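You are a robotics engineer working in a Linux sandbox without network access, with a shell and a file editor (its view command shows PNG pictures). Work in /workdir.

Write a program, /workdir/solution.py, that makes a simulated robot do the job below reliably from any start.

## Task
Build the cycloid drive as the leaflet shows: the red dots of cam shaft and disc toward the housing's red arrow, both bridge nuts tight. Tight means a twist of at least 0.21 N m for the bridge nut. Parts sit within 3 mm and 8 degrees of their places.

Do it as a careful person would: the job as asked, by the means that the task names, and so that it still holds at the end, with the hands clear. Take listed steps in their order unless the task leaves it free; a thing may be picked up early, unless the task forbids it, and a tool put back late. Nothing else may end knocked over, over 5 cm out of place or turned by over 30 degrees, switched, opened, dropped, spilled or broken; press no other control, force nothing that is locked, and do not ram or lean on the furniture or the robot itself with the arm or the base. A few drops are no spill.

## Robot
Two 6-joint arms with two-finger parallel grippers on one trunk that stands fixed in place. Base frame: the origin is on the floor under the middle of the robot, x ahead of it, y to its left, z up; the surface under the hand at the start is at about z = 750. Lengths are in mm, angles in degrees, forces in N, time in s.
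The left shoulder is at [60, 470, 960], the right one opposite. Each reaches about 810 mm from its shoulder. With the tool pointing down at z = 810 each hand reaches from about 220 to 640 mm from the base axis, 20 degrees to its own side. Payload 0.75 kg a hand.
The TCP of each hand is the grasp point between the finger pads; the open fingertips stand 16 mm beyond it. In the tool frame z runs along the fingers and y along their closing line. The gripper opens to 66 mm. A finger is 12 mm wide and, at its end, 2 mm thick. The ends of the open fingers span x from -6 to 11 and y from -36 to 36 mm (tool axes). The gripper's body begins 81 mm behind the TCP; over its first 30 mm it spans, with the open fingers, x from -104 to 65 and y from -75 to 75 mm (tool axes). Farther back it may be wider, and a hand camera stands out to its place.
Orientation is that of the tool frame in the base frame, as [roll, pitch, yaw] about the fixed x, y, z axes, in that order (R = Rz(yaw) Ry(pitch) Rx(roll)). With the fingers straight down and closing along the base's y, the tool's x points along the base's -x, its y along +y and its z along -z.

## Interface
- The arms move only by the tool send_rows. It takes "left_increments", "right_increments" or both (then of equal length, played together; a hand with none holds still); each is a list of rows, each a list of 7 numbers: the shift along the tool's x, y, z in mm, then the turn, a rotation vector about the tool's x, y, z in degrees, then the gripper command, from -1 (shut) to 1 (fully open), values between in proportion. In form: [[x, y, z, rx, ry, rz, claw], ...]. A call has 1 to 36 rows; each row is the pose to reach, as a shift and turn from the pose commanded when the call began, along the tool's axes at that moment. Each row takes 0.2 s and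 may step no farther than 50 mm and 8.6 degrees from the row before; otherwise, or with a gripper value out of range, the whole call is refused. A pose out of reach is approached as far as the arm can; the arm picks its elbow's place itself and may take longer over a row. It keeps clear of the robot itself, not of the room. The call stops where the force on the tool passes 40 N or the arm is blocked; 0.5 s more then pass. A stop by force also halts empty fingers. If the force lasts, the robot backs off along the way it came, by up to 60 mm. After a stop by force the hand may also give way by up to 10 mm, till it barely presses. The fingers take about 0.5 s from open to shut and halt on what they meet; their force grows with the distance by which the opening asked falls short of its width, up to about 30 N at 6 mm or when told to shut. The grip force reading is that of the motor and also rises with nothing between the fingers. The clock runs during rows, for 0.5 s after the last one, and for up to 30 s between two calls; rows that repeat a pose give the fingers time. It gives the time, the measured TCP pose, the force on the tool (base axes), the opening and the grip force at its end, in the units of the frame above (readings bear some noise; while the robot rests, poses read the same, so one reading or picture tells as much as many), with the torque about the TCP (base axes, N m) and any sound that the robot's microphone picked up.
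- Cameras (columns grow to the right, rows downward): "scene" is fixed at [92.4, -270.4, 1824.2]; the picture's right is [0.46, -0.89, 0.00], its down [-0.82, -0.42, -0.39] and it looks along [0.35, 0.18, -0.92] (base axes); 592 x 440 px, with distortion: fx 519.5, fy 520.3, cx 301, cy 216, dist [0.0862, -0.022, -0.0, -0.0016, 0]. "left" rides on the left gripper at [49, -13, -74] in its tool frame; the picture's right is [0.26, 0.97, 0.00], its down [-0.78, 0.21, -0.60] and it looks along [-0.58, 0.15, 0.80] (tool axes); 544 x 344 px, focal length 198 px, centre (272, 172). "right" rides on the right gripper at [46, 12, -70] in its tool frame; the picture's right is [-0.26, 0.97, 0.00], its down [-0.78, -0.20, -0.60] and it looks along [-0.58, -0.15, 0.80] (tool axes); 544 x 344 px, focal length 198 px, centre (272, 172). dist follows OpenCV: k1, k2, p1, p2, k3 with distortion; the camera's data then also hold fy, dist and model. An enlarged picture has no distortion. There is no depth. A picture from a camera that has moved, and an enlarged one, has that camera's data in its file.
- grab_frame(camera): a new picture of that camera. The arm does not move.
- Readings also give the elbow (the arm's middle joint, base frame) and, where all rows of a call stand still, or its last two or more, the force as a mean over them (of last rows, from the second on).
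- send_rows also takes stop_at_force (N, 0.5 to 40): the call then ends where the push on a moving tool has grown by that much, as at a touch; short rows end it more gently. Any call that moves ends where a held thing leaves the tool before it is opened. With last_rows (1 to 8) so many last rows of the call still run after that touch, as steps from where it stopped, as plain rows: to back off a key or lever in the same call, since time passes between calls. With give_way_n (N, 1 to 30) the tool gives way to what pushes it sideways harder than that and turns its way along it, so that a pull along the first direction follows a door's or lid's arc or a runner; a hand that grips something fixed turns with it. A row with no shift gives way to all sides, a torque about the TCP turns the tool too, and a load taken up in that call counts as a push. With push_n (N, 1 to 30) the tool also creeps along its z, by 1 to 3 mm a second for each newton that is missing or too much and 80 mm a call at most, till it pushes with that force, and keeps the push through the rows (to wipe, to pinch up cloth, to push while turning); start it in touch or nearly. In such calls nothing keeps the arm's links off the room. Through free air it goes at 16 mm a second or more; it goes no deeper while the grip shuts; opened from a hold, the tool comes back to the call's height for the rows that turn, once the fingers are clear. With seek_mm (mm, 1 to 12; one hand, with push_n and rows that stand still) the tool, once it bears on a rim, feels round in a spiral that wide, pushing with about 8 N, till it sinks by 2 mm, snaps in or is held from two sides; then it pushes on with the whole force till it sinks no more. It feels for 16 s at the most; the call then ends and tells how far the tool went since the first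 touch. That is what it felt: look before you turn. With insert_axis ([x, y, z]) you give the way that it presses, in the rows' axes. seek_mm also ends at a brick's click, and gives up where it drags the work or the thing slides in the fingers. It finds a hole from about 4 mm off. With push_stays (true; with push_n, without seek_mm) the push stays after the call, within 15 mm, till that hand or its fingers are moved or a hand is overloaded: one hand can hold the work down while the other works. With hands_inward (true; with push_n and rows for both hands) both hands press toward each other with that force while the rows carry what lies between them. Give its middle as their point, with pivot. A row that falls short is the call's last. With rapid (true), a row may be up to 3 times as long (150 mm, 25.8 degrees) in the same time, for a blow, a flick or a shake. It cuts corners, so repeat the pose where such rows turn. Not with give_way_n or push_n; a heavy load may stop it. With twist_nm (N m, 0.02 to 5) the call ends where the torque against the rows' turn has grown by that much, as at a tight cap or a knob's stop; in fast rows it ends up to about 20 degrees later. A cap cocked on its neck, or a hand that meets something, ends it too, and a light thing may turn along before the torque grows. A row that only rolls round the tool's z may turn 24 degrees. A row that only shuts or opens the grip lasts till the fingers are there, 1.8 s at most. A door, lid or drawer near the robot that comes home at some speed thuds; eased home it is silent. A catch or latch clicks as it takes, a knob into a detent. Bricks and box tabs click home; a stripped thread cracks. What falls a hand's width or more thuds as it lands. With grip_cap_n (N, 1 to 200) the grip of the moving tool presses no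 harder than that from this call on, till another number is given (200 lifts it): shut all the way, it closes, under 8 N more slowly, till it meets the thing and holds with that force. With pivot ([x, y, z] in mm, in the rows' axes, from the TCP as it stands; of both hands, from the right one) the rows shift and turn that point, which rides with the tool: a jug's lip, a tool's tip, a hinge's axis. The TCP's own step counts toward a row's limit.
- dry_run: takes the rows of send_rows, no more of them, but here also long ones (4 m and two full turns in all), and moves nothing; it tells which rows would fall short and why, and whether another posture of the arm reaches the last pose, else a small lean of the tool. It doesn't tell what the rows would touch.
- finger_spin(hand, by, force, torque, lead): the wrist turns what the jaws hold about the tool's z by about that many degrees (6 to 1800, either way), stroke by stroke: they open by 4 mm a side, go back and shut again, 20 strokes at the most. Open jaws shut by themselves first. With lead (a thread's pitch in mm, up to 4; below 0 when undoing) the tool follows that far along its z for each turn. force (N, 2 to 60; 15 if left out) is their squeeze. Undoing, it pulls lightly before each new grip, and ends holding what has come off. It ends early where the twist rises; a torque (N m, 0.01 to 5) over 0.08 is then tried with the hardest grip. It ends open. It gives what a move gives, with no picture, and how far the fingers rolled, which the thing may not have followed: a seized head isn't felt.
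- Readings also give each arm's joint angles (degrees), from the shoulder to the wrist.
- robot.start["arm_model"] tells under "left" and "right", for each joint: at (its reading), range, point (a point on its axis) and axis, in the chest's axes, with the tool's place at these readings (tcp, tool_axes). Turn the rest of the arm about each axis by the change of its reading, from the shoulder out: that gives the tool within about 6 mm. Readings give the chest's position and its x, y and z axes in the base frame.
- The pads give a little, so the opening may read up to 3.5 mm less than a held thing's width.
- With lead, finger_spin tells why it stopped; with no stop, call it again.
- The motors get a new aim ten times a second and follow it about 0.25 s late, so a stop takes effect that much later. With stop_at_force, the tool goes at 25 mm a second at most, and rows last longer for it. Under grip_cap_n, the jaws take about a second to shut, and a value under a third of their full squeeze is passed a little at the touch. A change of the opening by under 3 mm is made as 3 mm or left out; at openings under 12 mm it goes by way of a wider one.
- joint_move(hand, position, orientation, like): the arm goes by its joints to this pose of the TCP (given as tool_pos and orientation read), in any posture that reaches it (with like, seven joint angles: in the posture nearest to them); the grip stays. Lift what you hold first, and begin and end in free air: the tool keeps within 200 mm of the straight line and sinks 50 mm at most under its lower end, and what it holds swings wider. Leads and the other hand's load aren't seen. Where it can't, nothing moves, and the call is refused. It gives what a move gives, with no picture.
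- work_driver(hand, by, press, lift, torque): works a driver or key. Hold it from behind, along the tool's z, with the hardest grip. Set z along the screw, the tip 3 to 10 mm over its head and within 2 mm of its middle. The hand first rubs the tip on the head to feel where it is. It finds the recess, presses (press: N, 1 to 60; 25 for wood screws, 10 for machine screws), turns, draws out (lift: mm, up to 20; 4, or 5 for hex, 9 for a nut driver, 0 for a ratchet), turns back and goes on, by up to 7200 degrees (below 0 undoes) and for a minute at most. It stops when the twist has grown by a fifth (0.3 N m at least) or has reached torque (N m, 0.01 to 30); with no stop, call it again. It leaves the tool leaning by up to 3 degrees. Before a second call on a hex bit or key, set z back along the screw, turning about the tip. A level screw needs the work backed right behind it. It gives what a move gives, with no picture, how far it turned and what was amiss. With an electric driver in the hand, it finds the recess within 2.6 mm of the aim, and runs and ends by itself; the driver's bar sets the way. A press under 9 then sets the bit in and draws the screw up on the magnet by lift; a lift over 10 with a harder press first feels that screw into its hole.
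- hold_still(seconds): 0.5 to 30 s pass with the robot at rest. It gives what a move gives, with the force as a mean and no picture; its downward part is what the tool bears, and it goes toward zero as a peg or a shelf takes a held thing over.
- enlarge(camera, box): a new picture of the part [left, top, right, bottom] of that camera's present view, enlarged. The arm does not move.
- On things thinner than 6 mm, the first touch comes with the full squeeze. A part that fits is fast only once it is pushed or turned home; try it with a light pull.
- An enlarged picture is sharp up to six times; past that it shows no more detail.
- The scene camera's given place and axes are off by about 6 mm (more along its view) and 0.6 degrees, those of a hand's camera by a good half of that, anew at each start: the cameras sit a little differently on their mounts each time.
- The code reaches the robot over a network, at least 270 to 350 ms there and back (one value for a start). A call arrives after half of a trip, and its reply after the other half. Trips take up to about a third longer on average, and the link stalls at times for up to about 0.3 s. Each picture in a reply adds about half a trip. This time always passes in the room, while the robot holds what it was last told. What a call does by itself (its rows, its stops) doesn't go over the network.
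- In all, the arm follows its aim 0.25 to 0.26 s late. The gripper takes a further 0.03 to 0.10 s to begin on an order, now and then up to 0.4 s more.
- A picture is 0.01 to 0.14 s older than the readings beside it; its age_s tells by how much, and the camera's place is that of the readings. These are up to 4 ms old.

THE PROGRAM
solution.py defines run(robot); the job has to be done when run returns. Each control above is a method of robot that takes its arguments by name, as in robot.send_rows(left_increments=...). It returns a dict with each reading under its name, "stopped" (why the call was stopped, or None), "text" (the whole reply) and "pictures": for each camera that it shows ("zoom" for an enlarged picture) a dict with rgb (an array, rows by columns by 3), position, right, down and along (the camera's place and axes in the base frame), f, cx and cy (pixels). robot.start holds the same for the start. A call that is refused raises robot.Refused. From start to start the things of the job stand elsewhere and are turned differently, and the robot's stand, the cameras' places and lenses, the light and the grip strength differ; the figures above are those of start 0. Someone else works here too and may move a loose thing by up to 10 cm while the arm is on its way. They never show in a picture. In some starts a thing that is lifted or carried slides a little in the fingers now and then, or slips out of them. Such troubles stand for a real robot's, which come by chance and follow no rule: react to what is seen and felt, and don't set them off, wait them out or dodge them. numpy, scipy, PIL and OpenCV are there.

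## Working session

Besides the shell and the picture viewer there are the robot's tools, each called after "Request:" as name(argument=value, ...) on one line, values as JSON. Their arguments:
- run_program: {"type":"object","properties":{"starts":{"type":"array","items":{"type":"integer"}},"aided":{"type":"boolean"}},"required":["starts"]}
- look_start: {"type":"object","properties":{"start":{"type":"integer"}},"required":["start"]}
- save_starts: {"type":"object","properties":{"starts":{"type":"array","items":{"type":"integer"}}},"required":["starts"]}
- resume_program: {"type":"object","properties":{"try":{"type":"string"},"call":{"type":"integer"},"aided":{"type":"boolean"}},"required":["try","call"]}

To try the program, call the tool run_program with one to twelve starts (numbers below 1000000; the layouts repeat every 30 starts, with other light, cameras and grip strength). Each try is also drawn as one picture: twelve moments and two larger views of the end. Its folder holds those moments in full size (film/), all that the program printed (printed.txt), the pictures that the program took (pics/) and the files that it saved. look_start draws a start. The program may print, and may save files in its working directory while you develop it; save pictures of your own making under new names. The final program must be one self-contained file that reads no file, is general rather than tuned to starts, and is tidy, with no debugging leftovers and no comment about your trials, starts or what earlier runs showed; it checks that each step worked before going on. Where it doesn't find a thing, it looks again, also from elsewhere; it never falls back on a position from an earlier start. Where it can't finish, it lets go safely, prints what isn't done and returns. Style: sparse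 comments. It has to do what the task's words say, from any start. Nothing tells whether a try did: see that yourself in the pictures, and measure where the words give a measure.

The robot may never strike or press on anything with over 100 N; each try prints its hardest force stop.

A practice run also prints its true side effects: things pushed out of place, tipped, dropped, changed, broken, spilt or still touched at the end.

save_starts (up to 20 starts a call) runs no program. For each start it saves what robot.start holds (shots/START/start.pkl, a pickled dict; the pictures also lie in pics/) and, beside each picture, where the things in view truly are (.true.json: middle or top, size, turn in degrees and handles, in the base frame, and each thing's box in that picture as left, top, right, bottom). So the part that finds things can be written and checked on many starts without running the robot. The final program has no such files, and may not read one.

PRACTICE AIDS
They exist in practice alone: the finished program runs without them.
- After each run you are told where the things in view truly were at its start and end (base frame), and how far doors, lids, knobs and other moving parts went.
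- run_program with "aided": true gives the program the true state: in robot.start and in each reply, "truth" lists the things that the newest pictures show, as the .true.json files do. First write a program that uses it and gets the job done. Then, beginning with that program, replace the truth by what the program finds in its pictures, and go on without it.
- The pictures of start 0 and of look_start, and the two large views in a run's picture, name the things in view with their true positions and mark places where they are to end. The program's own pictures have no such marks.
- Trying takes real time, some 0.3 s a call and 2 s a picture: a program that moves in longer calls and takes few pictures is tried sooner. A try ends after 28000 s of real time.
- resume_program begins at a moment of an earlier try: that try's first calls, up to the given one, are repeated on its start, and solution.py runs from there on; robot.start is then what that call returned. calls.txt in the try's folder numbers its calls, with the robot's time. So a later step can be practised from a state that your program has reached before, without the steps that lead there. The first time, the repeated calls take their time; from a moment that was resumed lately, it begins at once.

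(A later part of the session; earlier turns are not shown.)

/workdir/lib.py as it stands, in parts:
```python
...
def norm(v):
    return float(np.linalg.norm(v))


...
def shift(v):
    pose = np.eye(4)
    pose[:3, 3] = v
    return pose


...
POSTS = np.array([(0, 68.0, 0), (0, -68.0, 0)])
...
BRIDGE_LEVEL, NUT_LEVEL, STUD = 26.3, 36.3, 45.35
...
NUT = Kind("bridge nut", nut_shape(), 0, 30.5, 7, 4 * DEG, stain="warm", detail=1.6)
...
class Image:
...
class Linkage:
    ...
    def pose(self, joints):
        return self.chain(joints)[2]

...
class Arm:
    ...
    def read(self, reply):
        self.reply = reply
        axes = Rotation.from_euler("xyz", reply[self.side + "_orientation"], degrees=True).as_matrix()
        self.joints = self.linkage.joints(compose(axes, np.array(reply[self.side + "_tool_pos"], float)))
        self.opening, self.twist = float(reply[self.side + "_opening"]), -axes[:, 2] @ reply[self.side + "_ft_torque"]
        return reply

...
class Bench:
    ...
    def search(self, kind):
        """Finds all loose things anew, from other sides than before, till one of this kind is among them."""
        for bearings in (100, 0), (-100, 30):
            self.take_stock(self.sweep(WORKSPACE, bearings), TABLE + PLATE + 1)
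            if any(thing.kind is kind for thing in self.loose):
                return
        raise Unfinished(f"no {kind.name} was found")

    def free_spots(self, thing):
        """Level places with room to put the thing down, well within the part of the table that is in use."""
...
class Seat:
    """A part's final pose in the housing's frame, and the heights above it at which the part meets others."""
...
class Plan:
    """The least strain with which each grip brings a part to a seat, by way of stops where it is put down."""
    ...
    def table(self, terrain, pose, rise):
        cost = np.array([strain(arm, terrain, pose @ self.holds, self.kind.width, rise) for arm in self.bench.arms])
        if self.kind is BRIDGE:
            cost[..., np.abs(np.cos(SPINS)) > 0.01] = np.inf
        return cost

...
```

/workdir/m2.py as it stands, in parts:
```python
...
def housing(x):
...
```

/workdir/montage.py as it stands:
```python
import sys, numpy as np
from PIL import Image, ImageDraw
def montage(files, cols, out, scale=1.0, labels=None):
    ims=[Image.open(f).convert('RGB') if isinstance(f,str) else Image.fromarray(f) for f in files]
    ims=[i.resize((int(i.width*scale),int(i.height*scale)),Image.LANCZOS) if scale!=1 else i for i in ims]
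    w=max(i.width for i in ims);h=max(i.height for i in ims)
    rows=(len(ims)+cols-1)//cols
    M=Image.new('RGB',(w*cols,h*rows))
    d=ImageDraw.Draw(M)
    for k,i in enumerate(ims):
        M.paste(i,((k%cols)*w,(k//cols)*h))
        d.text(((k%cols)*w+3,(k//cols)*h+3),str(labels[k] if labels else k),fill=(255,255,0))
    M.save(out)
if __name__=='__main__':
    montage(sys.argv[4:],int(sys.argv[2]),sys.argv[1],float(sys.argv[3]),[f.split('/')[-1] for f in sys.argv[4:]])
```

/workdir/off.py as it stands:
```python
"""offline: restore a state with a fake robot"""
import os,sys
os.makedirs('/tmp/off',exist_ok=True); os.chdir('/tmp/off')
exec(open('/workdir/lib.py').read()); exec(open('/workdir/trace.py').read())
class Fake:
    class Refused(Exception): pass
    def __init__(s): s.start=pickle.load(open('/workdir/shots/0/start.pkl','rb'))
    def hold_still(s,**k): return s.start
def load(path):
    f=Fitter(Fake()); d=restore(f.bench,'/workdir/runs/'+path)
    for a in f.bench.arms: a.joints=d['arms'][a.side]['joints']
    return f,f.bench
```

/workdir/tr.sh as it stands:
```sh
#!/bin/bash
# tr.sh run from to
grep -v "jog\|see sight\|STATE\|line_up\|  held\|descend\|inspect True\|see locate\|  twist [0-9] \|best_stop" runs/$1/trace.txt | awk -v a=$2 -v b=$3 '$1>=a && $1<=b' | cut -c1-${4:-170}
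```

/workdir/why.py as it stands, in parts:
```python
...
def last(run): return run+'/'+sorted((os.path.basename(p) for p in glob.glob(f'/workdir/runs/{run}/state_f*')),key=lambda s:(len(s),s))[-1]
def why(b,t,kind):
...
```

```bash
cd /workdir && ./tr.sh 037_start34 1640 2050 | grep -v "sweep\|collect \['\(bridge p\|lobed\|output\|stand\|cam\|ring\)"; echo; ./tr.sh 037_start37 1420 2010 | grep -v "sweep\|collect \['\(bridge p\|lobed\|output\|stand\|cam\|ring\)"; echo;  ./tr.sh 037_start35 780 888
```

```text
  1650 #809   study bridge nut k142 n2 sc 0.88 [389.05 293.57 766.42] lean 1.0 d [ 1.2   0.39  0.92 -0.54 -0.83 -0.26]
  1650 #809   any_grip 0.5 left width 30.5 at [-2.  1.  8.] hand tilt 0
  1657 #812   see grip bridge nut k144 sc 0.86 sh 1.00 d [ 0.08 -0.13  0.69 -0.27 -0.89  0.  ]
  1666 #817   grip left bridge nut [389. 294. 766.] lean 0 tilt 0 [ 1.78 -0.52  1.32 -0.1  -0.8   0.02] F[-3.  1.  1.] op29.2
  1689 #826   wiggle F[ 3. -5. 11.] op29.2
  1689 #826   enter True 9.050000000000004 [-0.12  0.26  6.5   1.09 -0.53]
  1701 #829   start_thread True 42 [-0.45  1.04  5.48  0.14 60.64] F[  3.  -5. -16.] op29.1
  1701 #829   insert True F[  3.  -5. -16.] op29.1
  1705 #833   locate (array([0.1 , 0.2 , 0.61]), 1.1) bridge nut yaw -89.4 None
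  1716 #837   study bridge nut k149 n2 sc 0.90 [459.09 370.29 760.07] lean 11.0 d [-0.22 -1.15  1.47 -1.45  1.07 -0.49]
  1716 #837   any_grip 13.1 left width 30.5 at [-2. -1.  7.] hand tilt 18
  1723 #840   see grip bridge nut k151 sc 0.88 sh 1.00 d [ 1.1   0.15  0.27  1.21 -0.07  0.03]
  1731 #844   grip left bridge nut [459. 370. 759.] lean 11 tilt 21 [-0.73  0.38 -0.44 -0.01 -0.1   0.36] F[-3. -0.  4.] op30.4
  1734 #845 STOPPED send_rows stopped in row 8 (left hand): the held thing left the tool; the commanded pose is now the measured one
  1734 #845 ASTRAY left 28 from [-17.  36. 109.  18.  18. -65.] aim [-69.  72.  30.   3.  55. -10.] is [-17.  23. 106.  10.  34. -56.] rep [ 16.8  11.6   0.  117.6  -9.7 
  1737 #847   set_down raised Stopped('stopped in row 8 (left hand): the held thing left the tool; the commanded pose is now the measured one')
  1743 #848   inspect raised Slipped()
  1743 #848   set_down raised Slipped()
  1782 #869   collect ['bridge nut'] []
  1782 #869   search_near bridge nut [384.39 115.98 777.73]
  1950 #964   study bridge nut k152 n2 sc 0.31 [539.27 376.   760.93] lean 9.7 d [-4.15 -3.73  2.31  1.43  5.    0.74]
  1960 #968   study bridge nut k154 n2 sc 0.84 [390.16 166.85 755.22] lean 6.1 d [ 3.82  2.68 -6.06 -4.92 -9.81 -0.62]
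  1960 #968   collect ['bush', 'bridge nut'] [(390, 167, 755, 0, 0.49)]
  1974 #972   study stand k156 n2 sc 0.26 [543.2  379.92 756.65] lean 7.3 d [0. 0. 0. 0. 0. 0.]
  1982 #976   study stand k158 n2 sc 0.27 [543.84 380.53 756.08] lean 7.8 d [0. 0. 0. 0. 0. 0.]
  1990 #980   study stand k160 n2 sc 0.25 [544.09 379.57 756.47] lean 8.1 d [0. 0. 0. 0. 0. 0.]
  1998 #984   study stand k162 n2 sc 0.26 [544.08 378.95 753.67] lean 6.1 d [0. 0. 0. 0. 0. 0.]
  1998 #984   search bridge nut
  2040 #1008   collect ['bridge nut'] []
  2040 #1008   search_near bridge nut [390.16 166.85 755.22]

  1430 #741   study bridge nut k143 n2 sc 0.88 [448.93 150.91 767.1 ] lean 1.4 d [-1.03 -1.2   1.6  -0.93 -1.   -0.43]
  1430 #741   any_grip 4.9 left width 30.5 at [-2.  1.  8.] hand tilt 7
  1436 #744   see grip bridge nut k145 sc 0.88 sh 1.00 d [-0.08  0.19  0.96 -0.64 -0.87 -0.  ]
  1443 #748   grip left bridge nut [449. 151. 766.] lean 0 tilt 7 [-0.32  1.11 -1.24  0.19 -0.09  0.13] F[-2.  1.  2.] op29.8
  1459 #756   set_down [280. -40. 750.] 0 0
  1473 #761   study bridge nut k147 n2 sc 0.87 [279.15 -43.53 758.35] lean 1.0 d [-1.1  -1.69  0.85  0.82 -0.58 -0.19]
  1473 #761   any_grip 0.4 right width 30.5 at [-0. -2.  8.] hand tilt 0
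  1480 #764   see grip bridge nut k149 sc 0.83 sh 1.00 d [ 0.3   0.35  0.11  0.48 -0.69 -0.  ]
  1488 #768   grip right bridge nut [279. -44. 758.] lean 0 tilt 0 [-1.04 -0.55 -1.32 -0.07 -0.11 -0.07] F[-0.  0.  7.] op29.6
  1513 #779   wiggle F[-2. -4. 12.] op29.4
  1513 #779   enter False 9.050000000000004 [ 2.2   1.61  7.25  0.83 -0.87]
  1525 #782   start_thread False 42 [ 4.47  2.67 13.65  0.7  59.76] F[ 0.  1. -6.] op29.4
  1536 #785   inspect False [ 0.65 -0.41 16.07] [ 0.16  0.   -0.99]
  1536 #785   insert False F[ 2.  3. -3.] op29.4
  1544 #786 STOPPED send_rows stopped in row 29 (right hand): the held thing left the tool; the commanded pose is now the measured one
  1548 #788   set_down raised Stopped('stopped in row 29 (right hand): the held thing left the tool; the commanded pose is now the measured one')
  1552 #789   inspect raised Slipped()
  1552 #789   set_down raised Slipped()
  1579 #807   collect ['bridge nut'] [(499, 128, 766, 0, 0.86)]
  1579 #807   search_near bridge nut [ 300.55 -170.34  778.3 ]
  1593 #812   study bridge nut k153 n2 sc 0.88 [498.73 127.79 766.74] lean 1.5 d [-0.06 -0.08  1.24 -1.19 -0.93 -0.69]
  1593 #812   any_grip 5.1 left width 30.5 at [-2.  1.  8.] hand tilt 14
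  1600 #815   see grip bridge nut k155 sc 0.86 sh 1.00 d [ 0.08 -0.04  0.92 -0.52 -0.58  0.  ]
  1608 #820   grip left bridge nut [499. 128. 766.] lean 0 tilt 14 [ 0.04  0.26  0.79 -0.16 -0.27  0.1 ] F[ 1. -1.  5.] op29.6
  1624 #828   set_down [290. -40. 750.] 0 0
  1639 #833   study bridge nut k157 n2 sc 0.87 [288.87 -42.28 758.64] lean 0.9 d [-1.74 -1.    1.14  0.77 -0.54 -0.3 ]
  1639 #833   any_grip 0.4 right width 30.5 at [-0. -2.  8.] hand tilt 0
  1646 #836   see grip bridge nut k159 sc 0.85 sh 1.00 d [ 0.17  0.16  0.24  0.65 -0.57 -0.  ]
  1654 #841   grip right bridge nut [289. -42. 758.] lean 0 tilt 0 [ 1.22  0.66  1.65  0.42 -0.51 -0.26] F[-2. -4.  4.] op29.4
  1677 #850   wiggle F[-3. -3. 16.] op29.2
  1677 #850   enter False 9.050000000000004 [-0.71  0.1   6.8   1.53 -0.45]
  1689 #853   start_thread True 42 [-2.47 -2.98  5.84  0.78 60.77] F[  0.  -0. -20.] op29.2
  1689 #853   insert True F[  0.  -0. -20.] op29.2
  1693 #857   locate (array([-1.29, -0.21,  0.34]), 0.5) bridge nut yaw 90.8 None
  1886 #978   collect ['bush', 'bridge nut'] [(300, -380, 766, 0, 0.79)]
  1886 #978   search bridge nut
  1909 #983   study bridge nut k164 n2 sc 0.88 [ 299.99 -379.77  766.49] lean 1.1 d [-0.04  0.1   0.99  0.65 -0.93 -0.27]
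  1909 #983   any_grip 0.4 right width 30.5 at [-2.  0.  8.] hand tilt 0
  1914 #986   see grip bridge nut k166 sc 0.87 sh 1.00 d [ 0.61  0.2   0.55  0.08 -0.63  0.  ]
  1921 #990   grip right bridge nut [ 300. -380.  766.] lean 0 tilt 0 [-1.38 -0.24 -0.97  0.04 -0.2  -0.1 ] F[-1. -1.  4.] op29.4
  1951 #1003   wiggle F[-2. -2. 14.] op29.4
  1951 #1003   enter False 9.050000000000004 [-0.32  0.18  7.42  1.29 -0.7 ]
  1963 #1006   start_thread False 42 [-1.61 -0.35  9.06  0.54 60.36] F[  4.   3. -15.] op29.4
  1969 #1007 STOPPED send_rows stopped in row 25 (right hand): the held thing left the tool; the commanded pose is now the measured one
  1969 #1007 ASTRAY right 36 from [ 40.  43.  74.   2.  63. 149.] aim [  40.   39.   73.    3.   66. -103.] is [ 40.  41.  73.   3.  66. -11.] rep [ 39.7  29.8   0.   84.
  1972 #1009   insert raised Stopped('stopped in row 25 (right hand): the held thing left the tool; the commanded pose is now the measured one')
  1977 #1010   inspect raised Slipped()
  1977 #1010   insert raised Slipped()
  2004 #1028   collect ['bridge nut'] []
  2004 #1028   search_near bridge nut [ 358.58 -268.88  817.87]

   798 #404   wiggle F[-2.  3.  8.] op10.7
   798 #404   enter False 8 [ 3.85 -4.22  7.65  0.87 -0.21]
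   798 #404   seat False [ 3.85 -4.22  7.65  0.87 -0.21]
   809 #410   enter True 8 [-0.49  0.43  5.48  0.49  0.15]
   810 #411   press True [-0.41  0.58 -0.24  0.53 -0.06] F[-4.  6.  8.] op10.7
   810 #412   seat True [ 0.18  0.54 -0.04  0.51 -0.17]
   810 #412   insert True F[-4.  6.  8.] op10.7
   816 #415   locate (array([-0.04,  0.35, -0.16]), 0.1) ring pin yaw -135.2 
   816 #415   install DONE ring pin cpu 92
   825 #419   study cam shaft k61 n2 sc 0.71 [517.51 177.55 785.46] lean 0.2 d [-0.84  0.14 -0.39 -0.02  0.15  0.14]
   825 #419   any_grip 1.0 left width 10 at [ 0.  0. 42.] hand tilt 7
   831 #422   see grip cam shaft k63 sc 0.66 sh 1.00 d [ 0.21  0.1  -1.62  0.25  0.5  -0.24]
   840 #427   grip left cam shaft [518. 178. 786.] lean 0 tilt 7 [ 0.28 -0.17 -0.91 -0.55 -0.72 -0.23] F[-5.  4.  3.] op9.0
   843 #428 STOPPED send_rows stopped in row 7 (left hand): the held thing left the tool; the commanded pose is now the measured one
   843 #428 ASTRAY left 16 from [-32.  56.  58.  -3.  62.  27.] aim [-55.  55.  44.   2.  75. -11.] is [-32.  51.  53.  -2.  73.  26.] rep [ 31.8  39.4   0.   63.8   2.4 
   846 #430   insert raised Stopped('stopped in row 7 (left hand): the held thing left the tool; the commanded pose is now the measured one')
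   849 #431   inspect raised Slipped()
   849 #431   insert raised Slipped()
   888 #454   sweep 11 views
```

```bash
cd /workdir && python3 - <<'E'
import glob,re
for f in sorted(glob.glob('runs/03[0-9]_*/trace.txt')):
    ev=[];kind=None;n=0
    for l in open(f):
        m=re.search(r'^ *(\d+) #\d+   grip (left|right) (.*?) \[.*?\] lean (\d+) tilt (\d+) (None)?',l)
        if m:
            kind=m.group(3).split()[-1]; tg=int(m.group(1)); n+=1
            if m.group(6): ev.append(f'miss:{kind}@{tg}')
        if 'left the tool' in l and 'STOPPED' in l: ev.append(f"DROP:{kind}#{n}+{int(l.split()[0])-tg}s")
        elif 'STOPPED' in l: ev.append(f"stop:{kind}@{l.split()[0]}")
        if 'inspect False' in l: ev.append(f"slid:{kind}#{n}+{int(l.split()[0])-tg}s")
        if 'inspect None' in l: ev.append(f"unseen:{kind}#{n}+{int(l.split()[0])-tg}s")
        if re.search(r'   search [a-z]',l): ev.append('SEARCH:'+l.split()[-1])
        if 'BARRED' in l: ev.append('barred')
        if 'out of reach' in l and 'SOUND' in l: ev.append('oor@'+l.split()[0])
    print(f.split('/')[1],n,' '.join(ev))
E
```

```text
030_start6 0 
031_start6 0 
032_start6 0 
032_start8 0 
032_start9 0 
033_start38 0 
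033_start39 0 
033_start6 0 
034_start31 12 SEARCH:bush SEARCH:bush miss:bush@1644 SEARCH:bush SEARCH:found')
034_start40 9 
035_start31 21 slid:pin#9+10s oor@1618
035_start32 13 slid:pin#2+5s unseen:pin#2+20s slid:pin#4+6s slid:pin#8+5s
035_start40 10 slid:pin#7+27s oor@699 oor@741 oor@838
035_start42 27 miss:nut@1260
035_start43 12 slid:pin#3+23s unseen:pin#3+43s slid:shaft#12+8s
035_start44 27 slid:pin#4+24s unseen:pin#6+24s slid:pin#8+9s slid:disc#16+28s
035_start45 32 slid:nut#20+31s oor@1718 DROP:nut#25+13s oor@2041 DROP:nut#29+12s
035_start46 25 slid:pin#6+10s unseen:pin#10+23s
035_start47 31 slid:pin#8+8s DROP:nut#24+12s DROP:nut#25+14s DROP:nut#26+14s miss:nut@1947 DROP:nut#28+16s miss:nut@1984 DROP:nut#31+11s
035_start49 29 DROP:pin#4+8s unseen:pin#5+29s slid:pin#5+35s unseen:pin#6+28s slid:pin#10+29s SEARCH:pin oor@2467
035_start57 12 slid:pin#5+24s
035_start58 9 unseen:pin#1+15s miss:pin@628
036_start40 0 
037_start30 31 slid:pin#1+56s slid:pin#8+18s miss:nut@1690
037_start32 29 slid:pin#2+5s slid:pin#2+10s unseen:pin#2+53s unseen:pin#4+17s
037_start33 24 slid:pin#3+19s
037_start34 18 SEARCH:pin DROP:nut#18+3s SEARCH:nut SEARCH:found')
037_start35 12 DROP:shaft#12+3s SEARCH:found')
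037_start36 20 unseen:pin#6+14s slid:pin#11+24s DROP:shaft#12+3s
037_start37 25 unseen:pin#6+20s miss:flange@1102 slid:nut#22+48s DROP:nut#22+56s SEARCH:nut DROP:nut#25+48s SEARCH:found')
037_start40 27 barred barred barred barred slid:pin#4+19s slid:pin#4+49s barred barred slid:bush#16+21s slid:plate#20+37s slid:plate#20+79s barred barred barred barred
037_start43 22 slid:pin#4+18s SEARCH:pin SEARCH:shaft miss:bush@1637 barred barred barred barred slid:plate#22+25s stop:plate@1973
037_start47 22 barred barred unseen:pin#10+22s
037_start57 28 slid:pin#5+24s DROP:shaft#13+4s miss:shaft@1024 slid:shaft#15+37s slid:nut#24+5s
037_start58 25 unseen:pin#1+20s slid:pin#8+21s slid:pin#8+289s slid:pin#8+483s
```

```bash
cd /workdir && ls runs/037_start37/film | tail -5; python3 montage.py /tmp/m.png 3 0.8 runs/037_start34/k15[2345]*.jpg runs/037_start35/k06[45]*.jpg; python3 - <<'E'
from PIL import Image
a=Image.open('/workdir/runs/037_start37/film.png'); print(a.size); a.crop((0,600,1280,1000)).save('/tmp/a.png')
E
```

```text
07_1047s.png
08_1290s.png
09_1587s.png
10_2062s.png
11_2450s.png
(1280, 1000)
```

View /tmp/m.png

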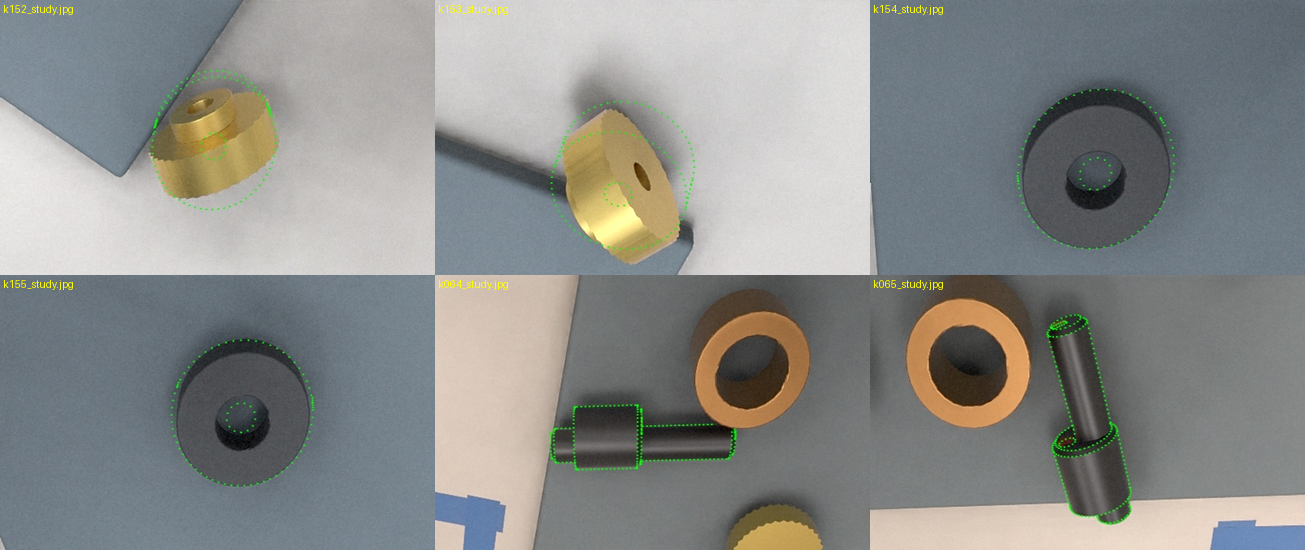

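View /tmp/a.png

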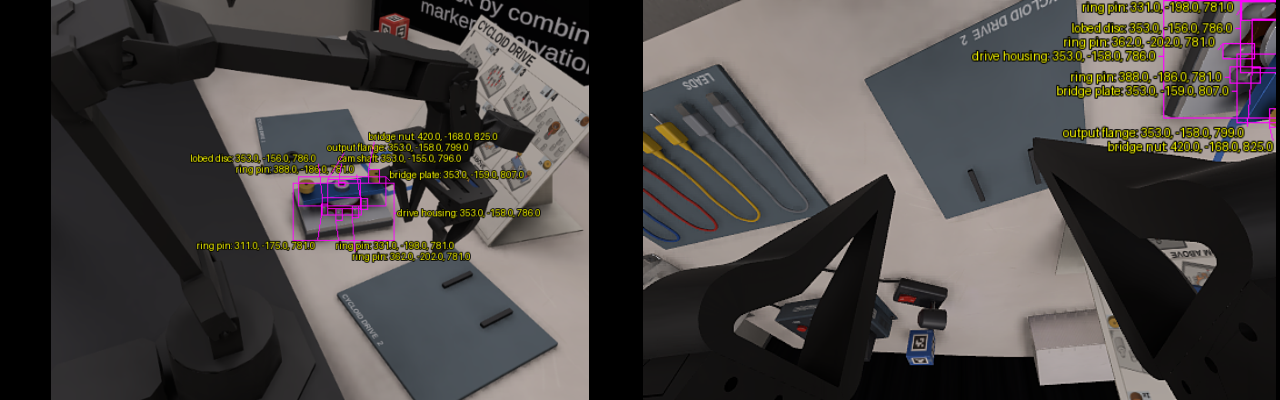

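```bash
cd /workdir && for f in runs/03[57]_*/trace.txt; do awk -v n=$f '/grip (left|right) bridge plate/{on=1; printf "%s ", substr(n,6,11)} /DONE bridge plate/{if(on) print ""; on=0} on&&/  (enter|seat|wiggle|inspect False)/{ if($3=="wiggle") printf "W "; else {$1="";$2=""; gsub(/ +/," "); printf "%s", $0 " "}}' $f; done | sed 's/19.05 //g' | cut -c1-700; cat > g10.py <<'E'
exec(open('/workdir/why.py').read().split("if __name__")[0])
f,b=load(last('037_start36')); t=[t for t in b.loose if t.kind is NUT][0]
seats=[Seat(post + NUT_LEVEL * Z, 0, (STUD - NUT_LEVEL,)) for post in POSTS]
seats=[s for s in seats if all(norm(p.pose[:2,3]-s.pose[:2,3])>5 for p in b.fitted if p.kind is NUT)]
p=Plan(b,t,seats,True); print(t.middle,b.extent, p.onward.min((1,2)), p.table(p.terrain,t.pose,20).min((1,2)))
for s in seats: print((b.housing.pose@s.pose)[:3,3],p.table(p.terrain,b.housing.pose@s.pose,p.rise).min((1,2)))
for sp in b.free_spots(t): print(sp,p.table(p.terrain,shift(sp),20).min((1,2)))
E
python3 g10.py
```

```text
035_start31  enter True [-0.88 -0.66 15.03 0.94 -0.07]  seat True [-0.06 0. 0.66 0.45 0.06] 
035_start42  enter True [-0.43 -1.01 15.44 1.24 0.21]  seat True [ 0.47 -0.33 0.03 0.62 -0.31] 
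035_start44 W  enter False [ 2.01 2.24 18.69 0.8 1.25]  seat False [ 2.01 2.24 18.69 0.8 1.25] W  enter False [ 1.3 1.38 18.99 0.76 0.69]  seat False [ 1.3 1.38 18.99 0.76 0.69] W  enter False [ 1.9 2.41 19.06 0.69 0.68]  seat False [ 1.9 2.41 19.06 0.69 0.68] W  enter False [ 2.44 2.8 19.13 0.4 -0.02]  seat False [ 2.44 2.8 19.13 0.4 -0.02] W  enter False [ 3.73 3.11 19.2 0.66 0.16]  seat False [ 3.73 3.11 19.2 0.66 0.16]  enter True [ 0.08 0.15 16.23 0.93 -0.06]  seat True [-0.43 -0.43 0.71 0.32 -0.07] 
035_start45  enter True [-1.25 -1.17 15.42 1.09 -0.06]  seat True [0.27 0.28 0.79 0.55 0.04] 
035_start46  enter True [-0.8 -0.28 14.21 0.88 0.4 ]  seat True [ 0.96 0.29 0.12 0.64 -0.2 ] 
035_start47 W  enter False [ 1.93 0.25 18.01 0.67 0.45]  seat False [ 1.93 0.25 18.01 0.67 0.45] W  enter True [-0.08 -0.21 10.05 1.08 -0.38]  seat True [-0.37 1.29 0.17 0.09 0.03] 
035_start49 W  enter False [ 0.29 1.18 19.22 0.94 -0.28]  seat False [ 0.29 1.18 19.22 0.94 -0.28]  enter True [-1.12 -0.35 15.9 1.26 -0.03]  seat True [-0.72 -0.44 0.59 0.48 -0.02] 
037_start30 W  enter False [ 2.99 1.08 18.9 0.34 1.69]  seat False [ 2.99 1.08 18.9 0.34 1.69]  enter True [-0.14 -0.3 15. 0.63 0.14]  seat True [ 1.11 -0.54 0.32 0.25 -0.4 ] 
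037_start32 W  enter False [ 1.96 1.77 18.04 0.22 -0.19]  seat False [ 1.96 1.77 18.04 0.22 -0.19] W  enter False [ 1.87 1.54 17.75 0.49 -0.21]  seat False [ 1.87 1.54 17.75 0.49 -0.21] W  enter False [ 0.74 0.66 18.65 0.42 -0.35]  seat False [ 0.74 0.66 18.65 0.42 -0.35] W  enter True [-1.01 -1.58 10.5 1.39 -0.09]  seat True [-1.37 -1.29 1. 0.53 -0.09] 
037_start33 W  enter False [ 1.1 1.22 18.66 0.82 0.26]  seat False [ 1.1 1.22 18.66 0.82 0.26] W  enter True [-0.01 0.04 9.61 0.87 -0.39]  seat True [-0.16 -0.31 1.05 0.67 0.31] 
037_start34 W  enter False [ 1.94 2.97 19.08 0.26 0.98]  seat False [ 1.94 2.97 19.08 0.26 0.98]  enter True [-0.99 -1.1 14.37 1.03 -0.16]  seat True [-0.81 -0.63 0.62 0.34 0.2 ] 
037_start36 W  enter False [ 1.1 0.92 18.53 0.64 1.04]  seat False [ 1.1 0.92 18.53 0.64 1.04] W  enter False [ 0.12 0.52 18.41 0.93 0.14]  seat False [ 0.12 0.52 18.41 0.93 0.14] W  enter True [ 0.06 0.71 12.3 0.92 -0.21]  seat True [ 1.57 -0.77 0.26 0.39 0.25] 
037_start37 W  enter False [ 0.11 0.47 18.81 1.36 -0.62]  seat False [ 0.11 0.47 18.81 1.36 -0.62] W  enter False [ 0.66 0.86 18.81 1.13 -0.33]  seat False [ 0.66 0.86 18.81 1.13 -0.33] W  enter False [ 1. 1.85 18.78 0.8 0.92]  seat False [ 1. 1.85 18.78 0.8 0.92] W  enter False [ 1.4 1.23 18.95 0.75 -0.05]  seat False [ 1.4 1.23 18.95 0.75 -0.05] W  enter False [ 0.73 2.23 19.22 0.63 0.27]  seat False [ 0.73 2.23 19.22 0.63 0.27] W  enter False [ 3.65 3.59 19.58 0.02 0.76]  seat False [ 3.65 3.59 19.58 0.02 0.76] W  enter False [ 3.11 3.56 19.58 0.21 0.74]  seat False [ 3.11 3.56 19.58 0.21 0.74] W  enter False [ 0.49 0.76 18.53 1.06 0.19]  seat False [ 0.49 0.76 18.53 1.06 0.19]  enter Tru
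037_start40 W  enter False [ 1.6 1.11 18.45 0.59 -0.14]  seat False [ 1.6 1.11 18.45 0.59 -0.14] W  enter False [ 1.45 0.06 17.3 0.84 -0.55]  seat False [ 1.45 0.06 17.3 0.84 -0.55]  inspect False [ 3.25 -0.27 14.78] [-0.11 0.01 -0.99] W  enter False [ 1.28 1.93 18.87 0.37 -0.01]  seat False [ 1.28 1.93 18.87 0.37 -0.01] W  enter False [ 0.9 0.35 17.04 0.72 -0.52]  seat False [ 0.9 0.35 17.04 0.72 -0.52]  inspect False [ 3.83 -0.25 13.78] [-0.21 0.01 -0.98] W  enter False [ 1.31 1.29 0.59 -0.03]  seat False [ 1.31 1.29 0.59 -0.03]  enter True [-0.31 -0.96 14.24 1.29 -0.24]  seat True [-1.19 0.85 1.12 0.59 -0.02] 
037_start43 W  enter True [ 0.2 1.03 15.94 0.7 1.04]  inspect False [-3.33 0.02 2.9 ] [-0.18 0.08 -0.98]  seat False [-0.16 7.39 13.57 11. 1.14] 037_start47  enter True [ 0.22 -0.31 15.74 0.77 -0.12]  seat True [-0.17 0.2 -0.09 0.31 -0.05] 
037_start57 W  enter True [ 0.29 -1.11 10.83 1.36 0.2 ]  seat True [-1.31 -0.68 1.05 0.41 -0.02] 
037_start58 W  enter True [ 0.03 -0.86 10.57 1.14 0.09]  seat True [-0.85 -0.72 0.38 0.43 -0.05] 
[582.19 179.81 765.5 ] [[ 344.13 -525.07  750.  ]
 [ 652.62  329.38  823.7 ]] [58.36  0.35] [0.54  inf]
[ 461.01 -156.71  812.1 ] [ inf 0.19]
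[487.5  -23.31 812.1 ] [1.22 0.72]
[ 580. -110.  750.] [ inf 1.66]
[ 570. -160.  750.] [ inf 0.51]
[590. -60. 750.] [ inf 5.14]
[ 430. -210.  750.] [inf 0.1]
[520.  30. 750.] [0.91  inf]
[ 480. -220.  750.] [ inf 0.13]
[590. -10. 750.] [inf inf]
[ 560. -210.  750.] [ inf 0.33]
[ 520. -250.  750.] [ inf 0.18]
[ 400. -250.  750.] [ inf 0.07]
[500. 100. 758.] [0.44  inf]
[ 600. -240.  750.] [ inf 0.49]
[550. 100. 758.] [0.72  inf]
[ 470. -320.  758.] [ inf 0.09]
[ 520. -320.  758.] [ inf 0.13]
[ 420. -320.  758.] [ inf 0.08]
[500. 150. 758.] [0.28  inf]
[590. 130. 758.] [0.81  inf]
[450. 170. 758.] [0.18  inf]
[550. 160. 758.] [0.43  inf]
[ 470. -370.  758.] [ inf 0.06]
[ 520. -370.  758.] [ inf 0.11]
[ 420. -370.  758.] [ inf 0.05]
[490. 200. 758.] [0.19  inf]
```

```bash
cd /workdir && cat src/30_view.py; grep -h "study cam shaft\|see grip cam shaft" runs/03[457]_*/trace.txt | awk '{if($3=="study"){l=0; for(i=1;i<=NF;i++) if($i=="lean") l=$(i+1); printf "S%s/%d ",$9,l} else printf "g%s ",$9}'
```

```text
# ---------------------------------------------------------------- pictures

def sample(image, uv):
    uv = np.ascontiguousarray(uv, np.float32)
    flat = uv.reshape(-1, 2)
    padded = np.zeros(((len(flat) // 256 + 1) * 256, 2), np.float32)
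    padded[:len(flat)] = flat
    out = cv2.remap(image, padded.reshape(-1, 256, 2), None, cv2.INTER_LINEAR)
    return out.reshape((len(padded),) + image.shape[2:])[:len(flat)].reshape(uv.shape[:-1] + image.shape[2:])


class Image:
    def __init__(self, rgb):
        self.rgb = rgb


@functools.lru_cache(maxsize=8)
def reduced(image, factor):
    return Image(cv2.resize(image.rgb.astype(np.float32), None, fx=factor, fy=factor, interpolation=cv2.INTER_AREA))


@functools.lru_cache(maxsize=10)
def edge_maps(image):
    """The squared gradient as size and doubled direction, its noise level, and the clear directions."""
    smooth = cv2.GaussianBlur(np.sqrt(image.rgb.astype(np.float32) + 4), (0, 0), 1.0)
    gx = cv2.Scharr(smooth, cv2.CV_32F, 1, 0, scale=1 / 32)
    gy = cv2.Scharr(smooth, cv2.CV_32F, 0, 1, scale=1 / 32)
    ones = np.ones((1, 3), np.float32)
    xx, yy, xy = (cv2.transform(a * b, ones) for a, b in ((gx, gx), (gy, gy), (gx, gy)))
    field = cv2.merge([xx + yy, xx - yy, 2 * xy])
    grain = float(np.median(field[::3, ::3, 0])) + 2e-4
    return field, grain, field[..., 1:] / (field[..., :1] + 6 * grain)


def doubled(normals):
    return np.stack([normals[..., 0] ** 2 - normals[..., 1] ** 2, 2 * normals[..., 0] * normals[..., 1]], -1)


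class View:
    """A picture, the camera's pose, and the bodies before the lens in the camera's frame."""

    def __init__(self, image, focal, centre, pose, screens=(), arm=None):
        self.image, self.rgb, self.size = image, image.rgb, np.array(image.rgb.shape[1::-1])
        self.focal, self.centre, self.pose, self.screens = focal, np.asarray(centre, float), pose, list(screens)
        self.arm, self.joints = arm, arm and arm.joints

    @property
    def eye(self):
        return self.pose[:3, 3]

    def seen_from(self, pose):
        other = copy.copy(self)
        other.pose = pose
        return other

    def coarse(self, point, scale):
        """The same view with about so many pixels to a mm at that point."""
        k = 2 ** (-max(0, round(2 * np.log2(self.scale(point) / scale))) / 2)
        if k == 1:
            return self
        return View(reduced(self.image, k), self.focal * k, (self.centre + 0.5) * k - 0.5, self.pose, self.screens)

    def local(self, points):
        return (points - self.eye) @ self.pose[:3, :3]

    def project(self, points):
        local = self.local(points)
        return self.focal * local[..., :2] / np.maximum(local[..., 2:], 1) + self.centre

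    def rays(self, uv):
        flat = (np.asarray(uv, float) - self.centre) / self.focal
        return np.concatenate([flat, np.ones(flat.shape[:-1] + (1,))], -1) @ self.pose[:3, :3].T

    def on_level(self, uv, z):
        rays = self.rays(uv)
        return self.eye + rays * ((z - self.eye[2]) / np.minimum(rays[..., 2:], -1e-3))

    def scale(self, point):
        return self.focal / max(self.local(point)[2], 1)

    def shows(self, points, others=(), border=3):
        uv = self.project(points)
        seen = ((uv > border) & (uv < self.size - 1 - border)).all(1) & (self.local(points)[:, 2] > 20)
        bodies = [(shape, self.pose @ pose, 0.8) for shape, pose in self.screens]
        for shape, pose, margin in bodies + [(shape, pose, 0.3) for shape, pose in others]:
            if seen.any():
                back = inverse(pose)
                seen[seen] = ~shape.hides(carry(back, points[seen]), carry(back, self.eye), margin)
        return seen

    def place(self, outline, pose):
        """An outline's points in the room, and their normals in the picture."""
        points, tangents = carry(pose, outline[0]), outline[1] @ pose[:3, :3].T
        along = self.project(points + 0.1 * tangents) - self.project(points)
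        return points, unit(along[:, ::-1] * [1, -1])

    def contour(self, shape, pose, others=()):
        """The part of the outline that is in sight, and its share of the whole."""
        points, normals = self.place(shape.outline(carry(inverse(pose), self.eye)), pose)
        seen = self.shows(points, others)
        return points[seen], normals[seen], float(seen.mean())

    def scan(self, points, normals, offsets):
        """How well the picture's edges agree with a contour, for each of these shifts of it."""
        local = self.local(points).astype(np.float32)
        moves = (offsets @ self.pose[:3, :3]).astype(np.float32)
        x, y, z = (moves[:, k, None] + local[:, k] for k in range(3))
        zoom = np.float32(self.focal) / np.maximum(z, 1)
        u, v = x * zoom + np.float32(self.centre[0]), y * zoom + np.float32(self.centre[1])
        flow = cv2.remap(edge_maps(self.image)[2], u, v, cv2.INTER_LINEAR)
        return flow.reshape(len(moves), -1) @ doubled(normals).astype(np.float32).ravel() / len(points)

    def edges(self, uv, normals, span):
        """How far along each normal the picture has an edge, and how clear that edge is."""
        steps = np.arange(-np.ceil(span) - 1, np.ceil(span) + 1.1, 0.5)
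        field, grain, _ = edge_maps(self.image)
        field = sample(field, uv[:, None] + steps[:, None] * normals[:, None])
        across = (field[..., 1:] * doubled(normals)[:, None]).sum(-1)
        size = np.sqrt(np.maximum(field[..., 0] + across, 0) / 2)
        clear = np.maximum(across, 0) / (field[..., 0] + 12 * grain)
        peak = (size[:, 2:-2] >= size[:, 1:-3]) & (size[:, 2:-2] >= size[:, 3:-1])
        merit = peak * clear[:, 2:-2] * size[:, 2:-2] ** 0.4 * np.exp(-0.7 * (steps[2:-2] / span) ** 2)
        row, best = np.arange(len(uv)), merit.argmax(1) + 2
        before, at, after = size[row, best - 2], size[row, best], size[row, best + 2]
        fine = np.clip(0.5 * (before - after) / np.minimum(before - 2 * at + after, -1e-9), -0.7, 0.7)
        return steps[best] + fine, clear[row, best] * (merit.max(1) > 0)

    def slopes(self, points, normals, origin):
        """How each edge point moves along its normal with a nudge about origin."""
        local = self.local(points)
        inner = np.c_[normals, -(normals * local[:, :2]).sum(1) / local[:, 2]] * self.focal / local[:, 2:]
        outer = inner @ self.pose[:3, :3].T
        return np.c_[outer, np.cross(points - origin, outer)]

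    def likely(self, kind, points):
        """Whether the picture around each point has the edges and the colour for such a part."""
        def share(sign, window):
            size = max(3, int(window * self.scale(points.mean(0))))
            return sample(cv2.blur(sign.astype(np.float32), (size, size)), self.project(points))

        r, g, b = cv2.split(self.rgb.astype(np.float32))
        good = share(np.linalg.norm(edge_maps(self.image)[2], axis=2) > 0.6, min(kind.span, 60)) > 0.12
        if kind.stain == "dark":
            around = cv2.medianBlur(g.astype(np.uint8), int(35 * self.scale(points.mean(0))) * 2 + 1)
            good &= share(g < 0.7 * around, 18) > 0.35
        elif kind.stain:
            good &= share(r > 1.5 * b + 4 if kind.stain == "warm" else b > 1.45 * r + 4, kind.radius * 1.5) > 0.25
        return good

    def redness(self, points, others=()):
        """For the points in sight, whether each is red."""
        r, g, b = sample(self.rgb.astype(np.float32), self.project(points[self.shows(points, others)])).T
        return (r > 1.6 * g + 5) & (g < 1.35 * b + 10)


# ---------------------------------------------------------------- fitting shapes to pictures

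class Fit:
    """A shape's pose in one view, how firmly the view fixes it, and how well the edges agree."""

    def __init__(self, view, shape, pose, prior, firmness, others=(), spans=(1.6, 0.9, 0.5, 0.3)):
        self.view, self.pose, self.score, self.share = view, pose, 0.0, 0.0
        self.firmness, self.pull = np.zeros((6, 6)), np.zeros(6)
        for span in spans:
            points, normals, self.share = view.contour(shape, self.pose, others)
            if len(points) < 12:
                self.score = 0.0
                return
            span = max(2.0, span * view.scale(points.mean(0)))
            offsets, clear = view.edges(view.project(points), normals, span)
            slopes = view.slopes(points, normals, self.pose[:3, 3])
            back, step = firmness @ gap(self.pose, prior), np.zeros(6)
            for soft in (1.0, 0.6, 0.4, 0.3):
                weight = clear / (1 + ((offsets - slopes @ step) / (soft * span)) ** 2)
                self.firmness = slopes.T @ (slopes * weight[:, None])
                step = np.linalg.solve(self.firmness + firmness, slopes.T @ (weight * offsets) + back)
            misses = offsets - slopes @ step
            self.pull = slopes.T @ (weight * misses)
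            self.pose = nudge(self.pose, step)
            self.score = float((np.sqrt(clear) * np.exp(-0.5 * (misses / (0.5 * span)) ** 2)).mean())

    def softened(self, slack):
        """Firmness and pull, given that the camera's own pose is known only so well."""
        ease = np.linalg.inv(np.eye(6) + self.firmness * slack ** 2)
        firmness = ease @ self.firmness
        return (firmness + firmness.T) / 2, ease @ self.pull


def grid(reach, step, axes=(X, Y)):
    line = np.arange(-round(reach / step), round(reach / step) + 1) * step
    a, b = (v.ravel() for v in np.meshgrid(line, line))
    return a[:, None] * axes[0] + b[:, None] * axes[1]


def match(view, shape, poses, offsets, step, others=(), keep=3):
    """The best of these poses, each moved by its best offset."""
    found = []
    for pose in poses:
        small = view.coarse(pose[:3, 3], 1.8 / step)
        points, normals, share = small.contour(shape, pose, others)
        if len(points) >= 12:
            thin = slice(None, None, len(points) // 120 + 1)
            scores = small.scan(points[thin], normals[thin], offsets)
            found.append((float(scores.max()) * min(1.0, 2 * share), shift(offsets[scores.argmax()]) @ pose))
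    return sorted(found, key=lambda item: -item[0])[:keep]
S0.69/88 g0.71 S0.69/88 g0.70 S0.66/89 S0.81/0 g0.68 g0.66 S0.56/90 S0.54/90 g0.55 S0.70/0 g0.73 g0.71 g0.71 S0.79/0 g0.75 g0.74 g0.77 S0.79/0 g0.68 g0.64 S0.70/0 S0.70/0 g0.62 g0.55 g0.59 g0.65 S0.70/0 S0.72/0 S0.70/0 g0.66 g0.68 S0.61/89 S0.60/89 S0.62/88 S0.74/0 g0.68 g0.67 g0.60 g0.58 g0.62 S0.67/89 S0.49/89 S0.66/89 S0.65/89 g0.70 S0.27/90 S0.53/89 S0.69/89 g0.75 S0.77/0 g0.80 g0.71 S0.74/0 g0.68 g0.68 S0.71/0 g0.66 S0.56/89 S0.49/89 S0.48/89 S0.50/90 S0.47/90 S0.48/91 S0.24/92 S0.33/87 S0.47/91 S0.48/90 S0.76/0 g0.73 S0.69/89 g0.68 S0.68/89 g0.71 g0.74 S0.79/0 g0.73 g0.65 g0.69 S0.75/0 g0.74 g0.65 S0.41/82 S0.34/93 S0.34/5 S0.36/5 S0.30/3 S0.48/84 S0.49/90 S0.48/84 S0.53/90 S0.56/90 g0.55 S0.61/89 g0.65 g0.79 g0.73 S0.70/0 S0.69/0 g0.63 g0.62 S0.63/89 S0.60/89 g0.69 S0.57/90 S0.56/90 g0.13 S0.65/89 g0.75 S0.71/89 g0.77 g0.75 S0.70/89 g0.74 S0.60/89 g0.68 g0.76 
```

```bash
cd /workdir; ls; wc -l src/*; cat ed.py; cat build.py
```

```text
__pycache__
an1.py
an2.py
an3.py
an4.py
build.py
c1.py
c2.py
c3.py
cal.pkl
cal8.pkl
cal9.pkl
d9.py
dev.py
e1.py
e2.py
e2a.txt
e2b.txt
e3.py
e4.py
e5.py
e6.py
e7.py
ed.py
f1.py
f2.pkl
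f2.py
f3.py
f4.py
g1.py
g10.py
g2.py
g3.py
g4.py
g5.py
g6.py
g7.py
g8.py
g9.py
inhand.pkl
kin.py
lib.py
m1.py
m2.py
m3.py
m4.py
mats30.pkl
metro.py
montage.py
off.py
pics
runs
sh1.py
shots
solution.py
src
src_bak1
src_bak2
src_bak3
st1.py
st2.py
start0
t1.py
t10.py
t2.py
t3.py
t4.py
t5.py
t6.py
t7.py
t8.py
t9.py
top.py
top.txt
tr.sh
trace.py
v
why.py
   200 src/10_geometry.py
   195 src/20_parts.py
   207 src/30_view.py
   291 src/40_arm.py
    89 src/45_survey.py
   254 src/48_find.py
   124 src/50_room.py
   249 src/60_bench.py
   157 src/70_plan.py
   470 src/80_job.py
    20 src/90_run.py
  2256 total
def sub(path,old,new,count=1):
    s=open(path).read(); assert s.count(old)>=1,(path,old); assert count==0 or s.count(old)==count,(path,old,s.count(old)); open(path,'w').write(s.replace(old,new))
def between(path,start,end,new):
    s=open(path).read(); i=s.index(start); j=s.index(end,i+1) if end else len(s); open(path,'w').write(s[:i]+new+s[j:])
G,K,V,A,S,F,R,B,P,J,N=('/workdir/src/'+n+'.py' for n in '10_geometry 20_parts 30_view 40_arm 45_survey 48_find 50_room 60_bench 70_plan 80_job 90_run'.split())
import glob,sys
s=''.join(open(f).read() for f in sorted(glob.glob('/workdir/src/*.py')))
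open('/workdir/lib.py','w').write(s)
if sys.argv[1:]!=['-']:
    open('/workdir/solution.py','w').write(s+''.join(open(f).read() for f in sys.argv[1:]))
```

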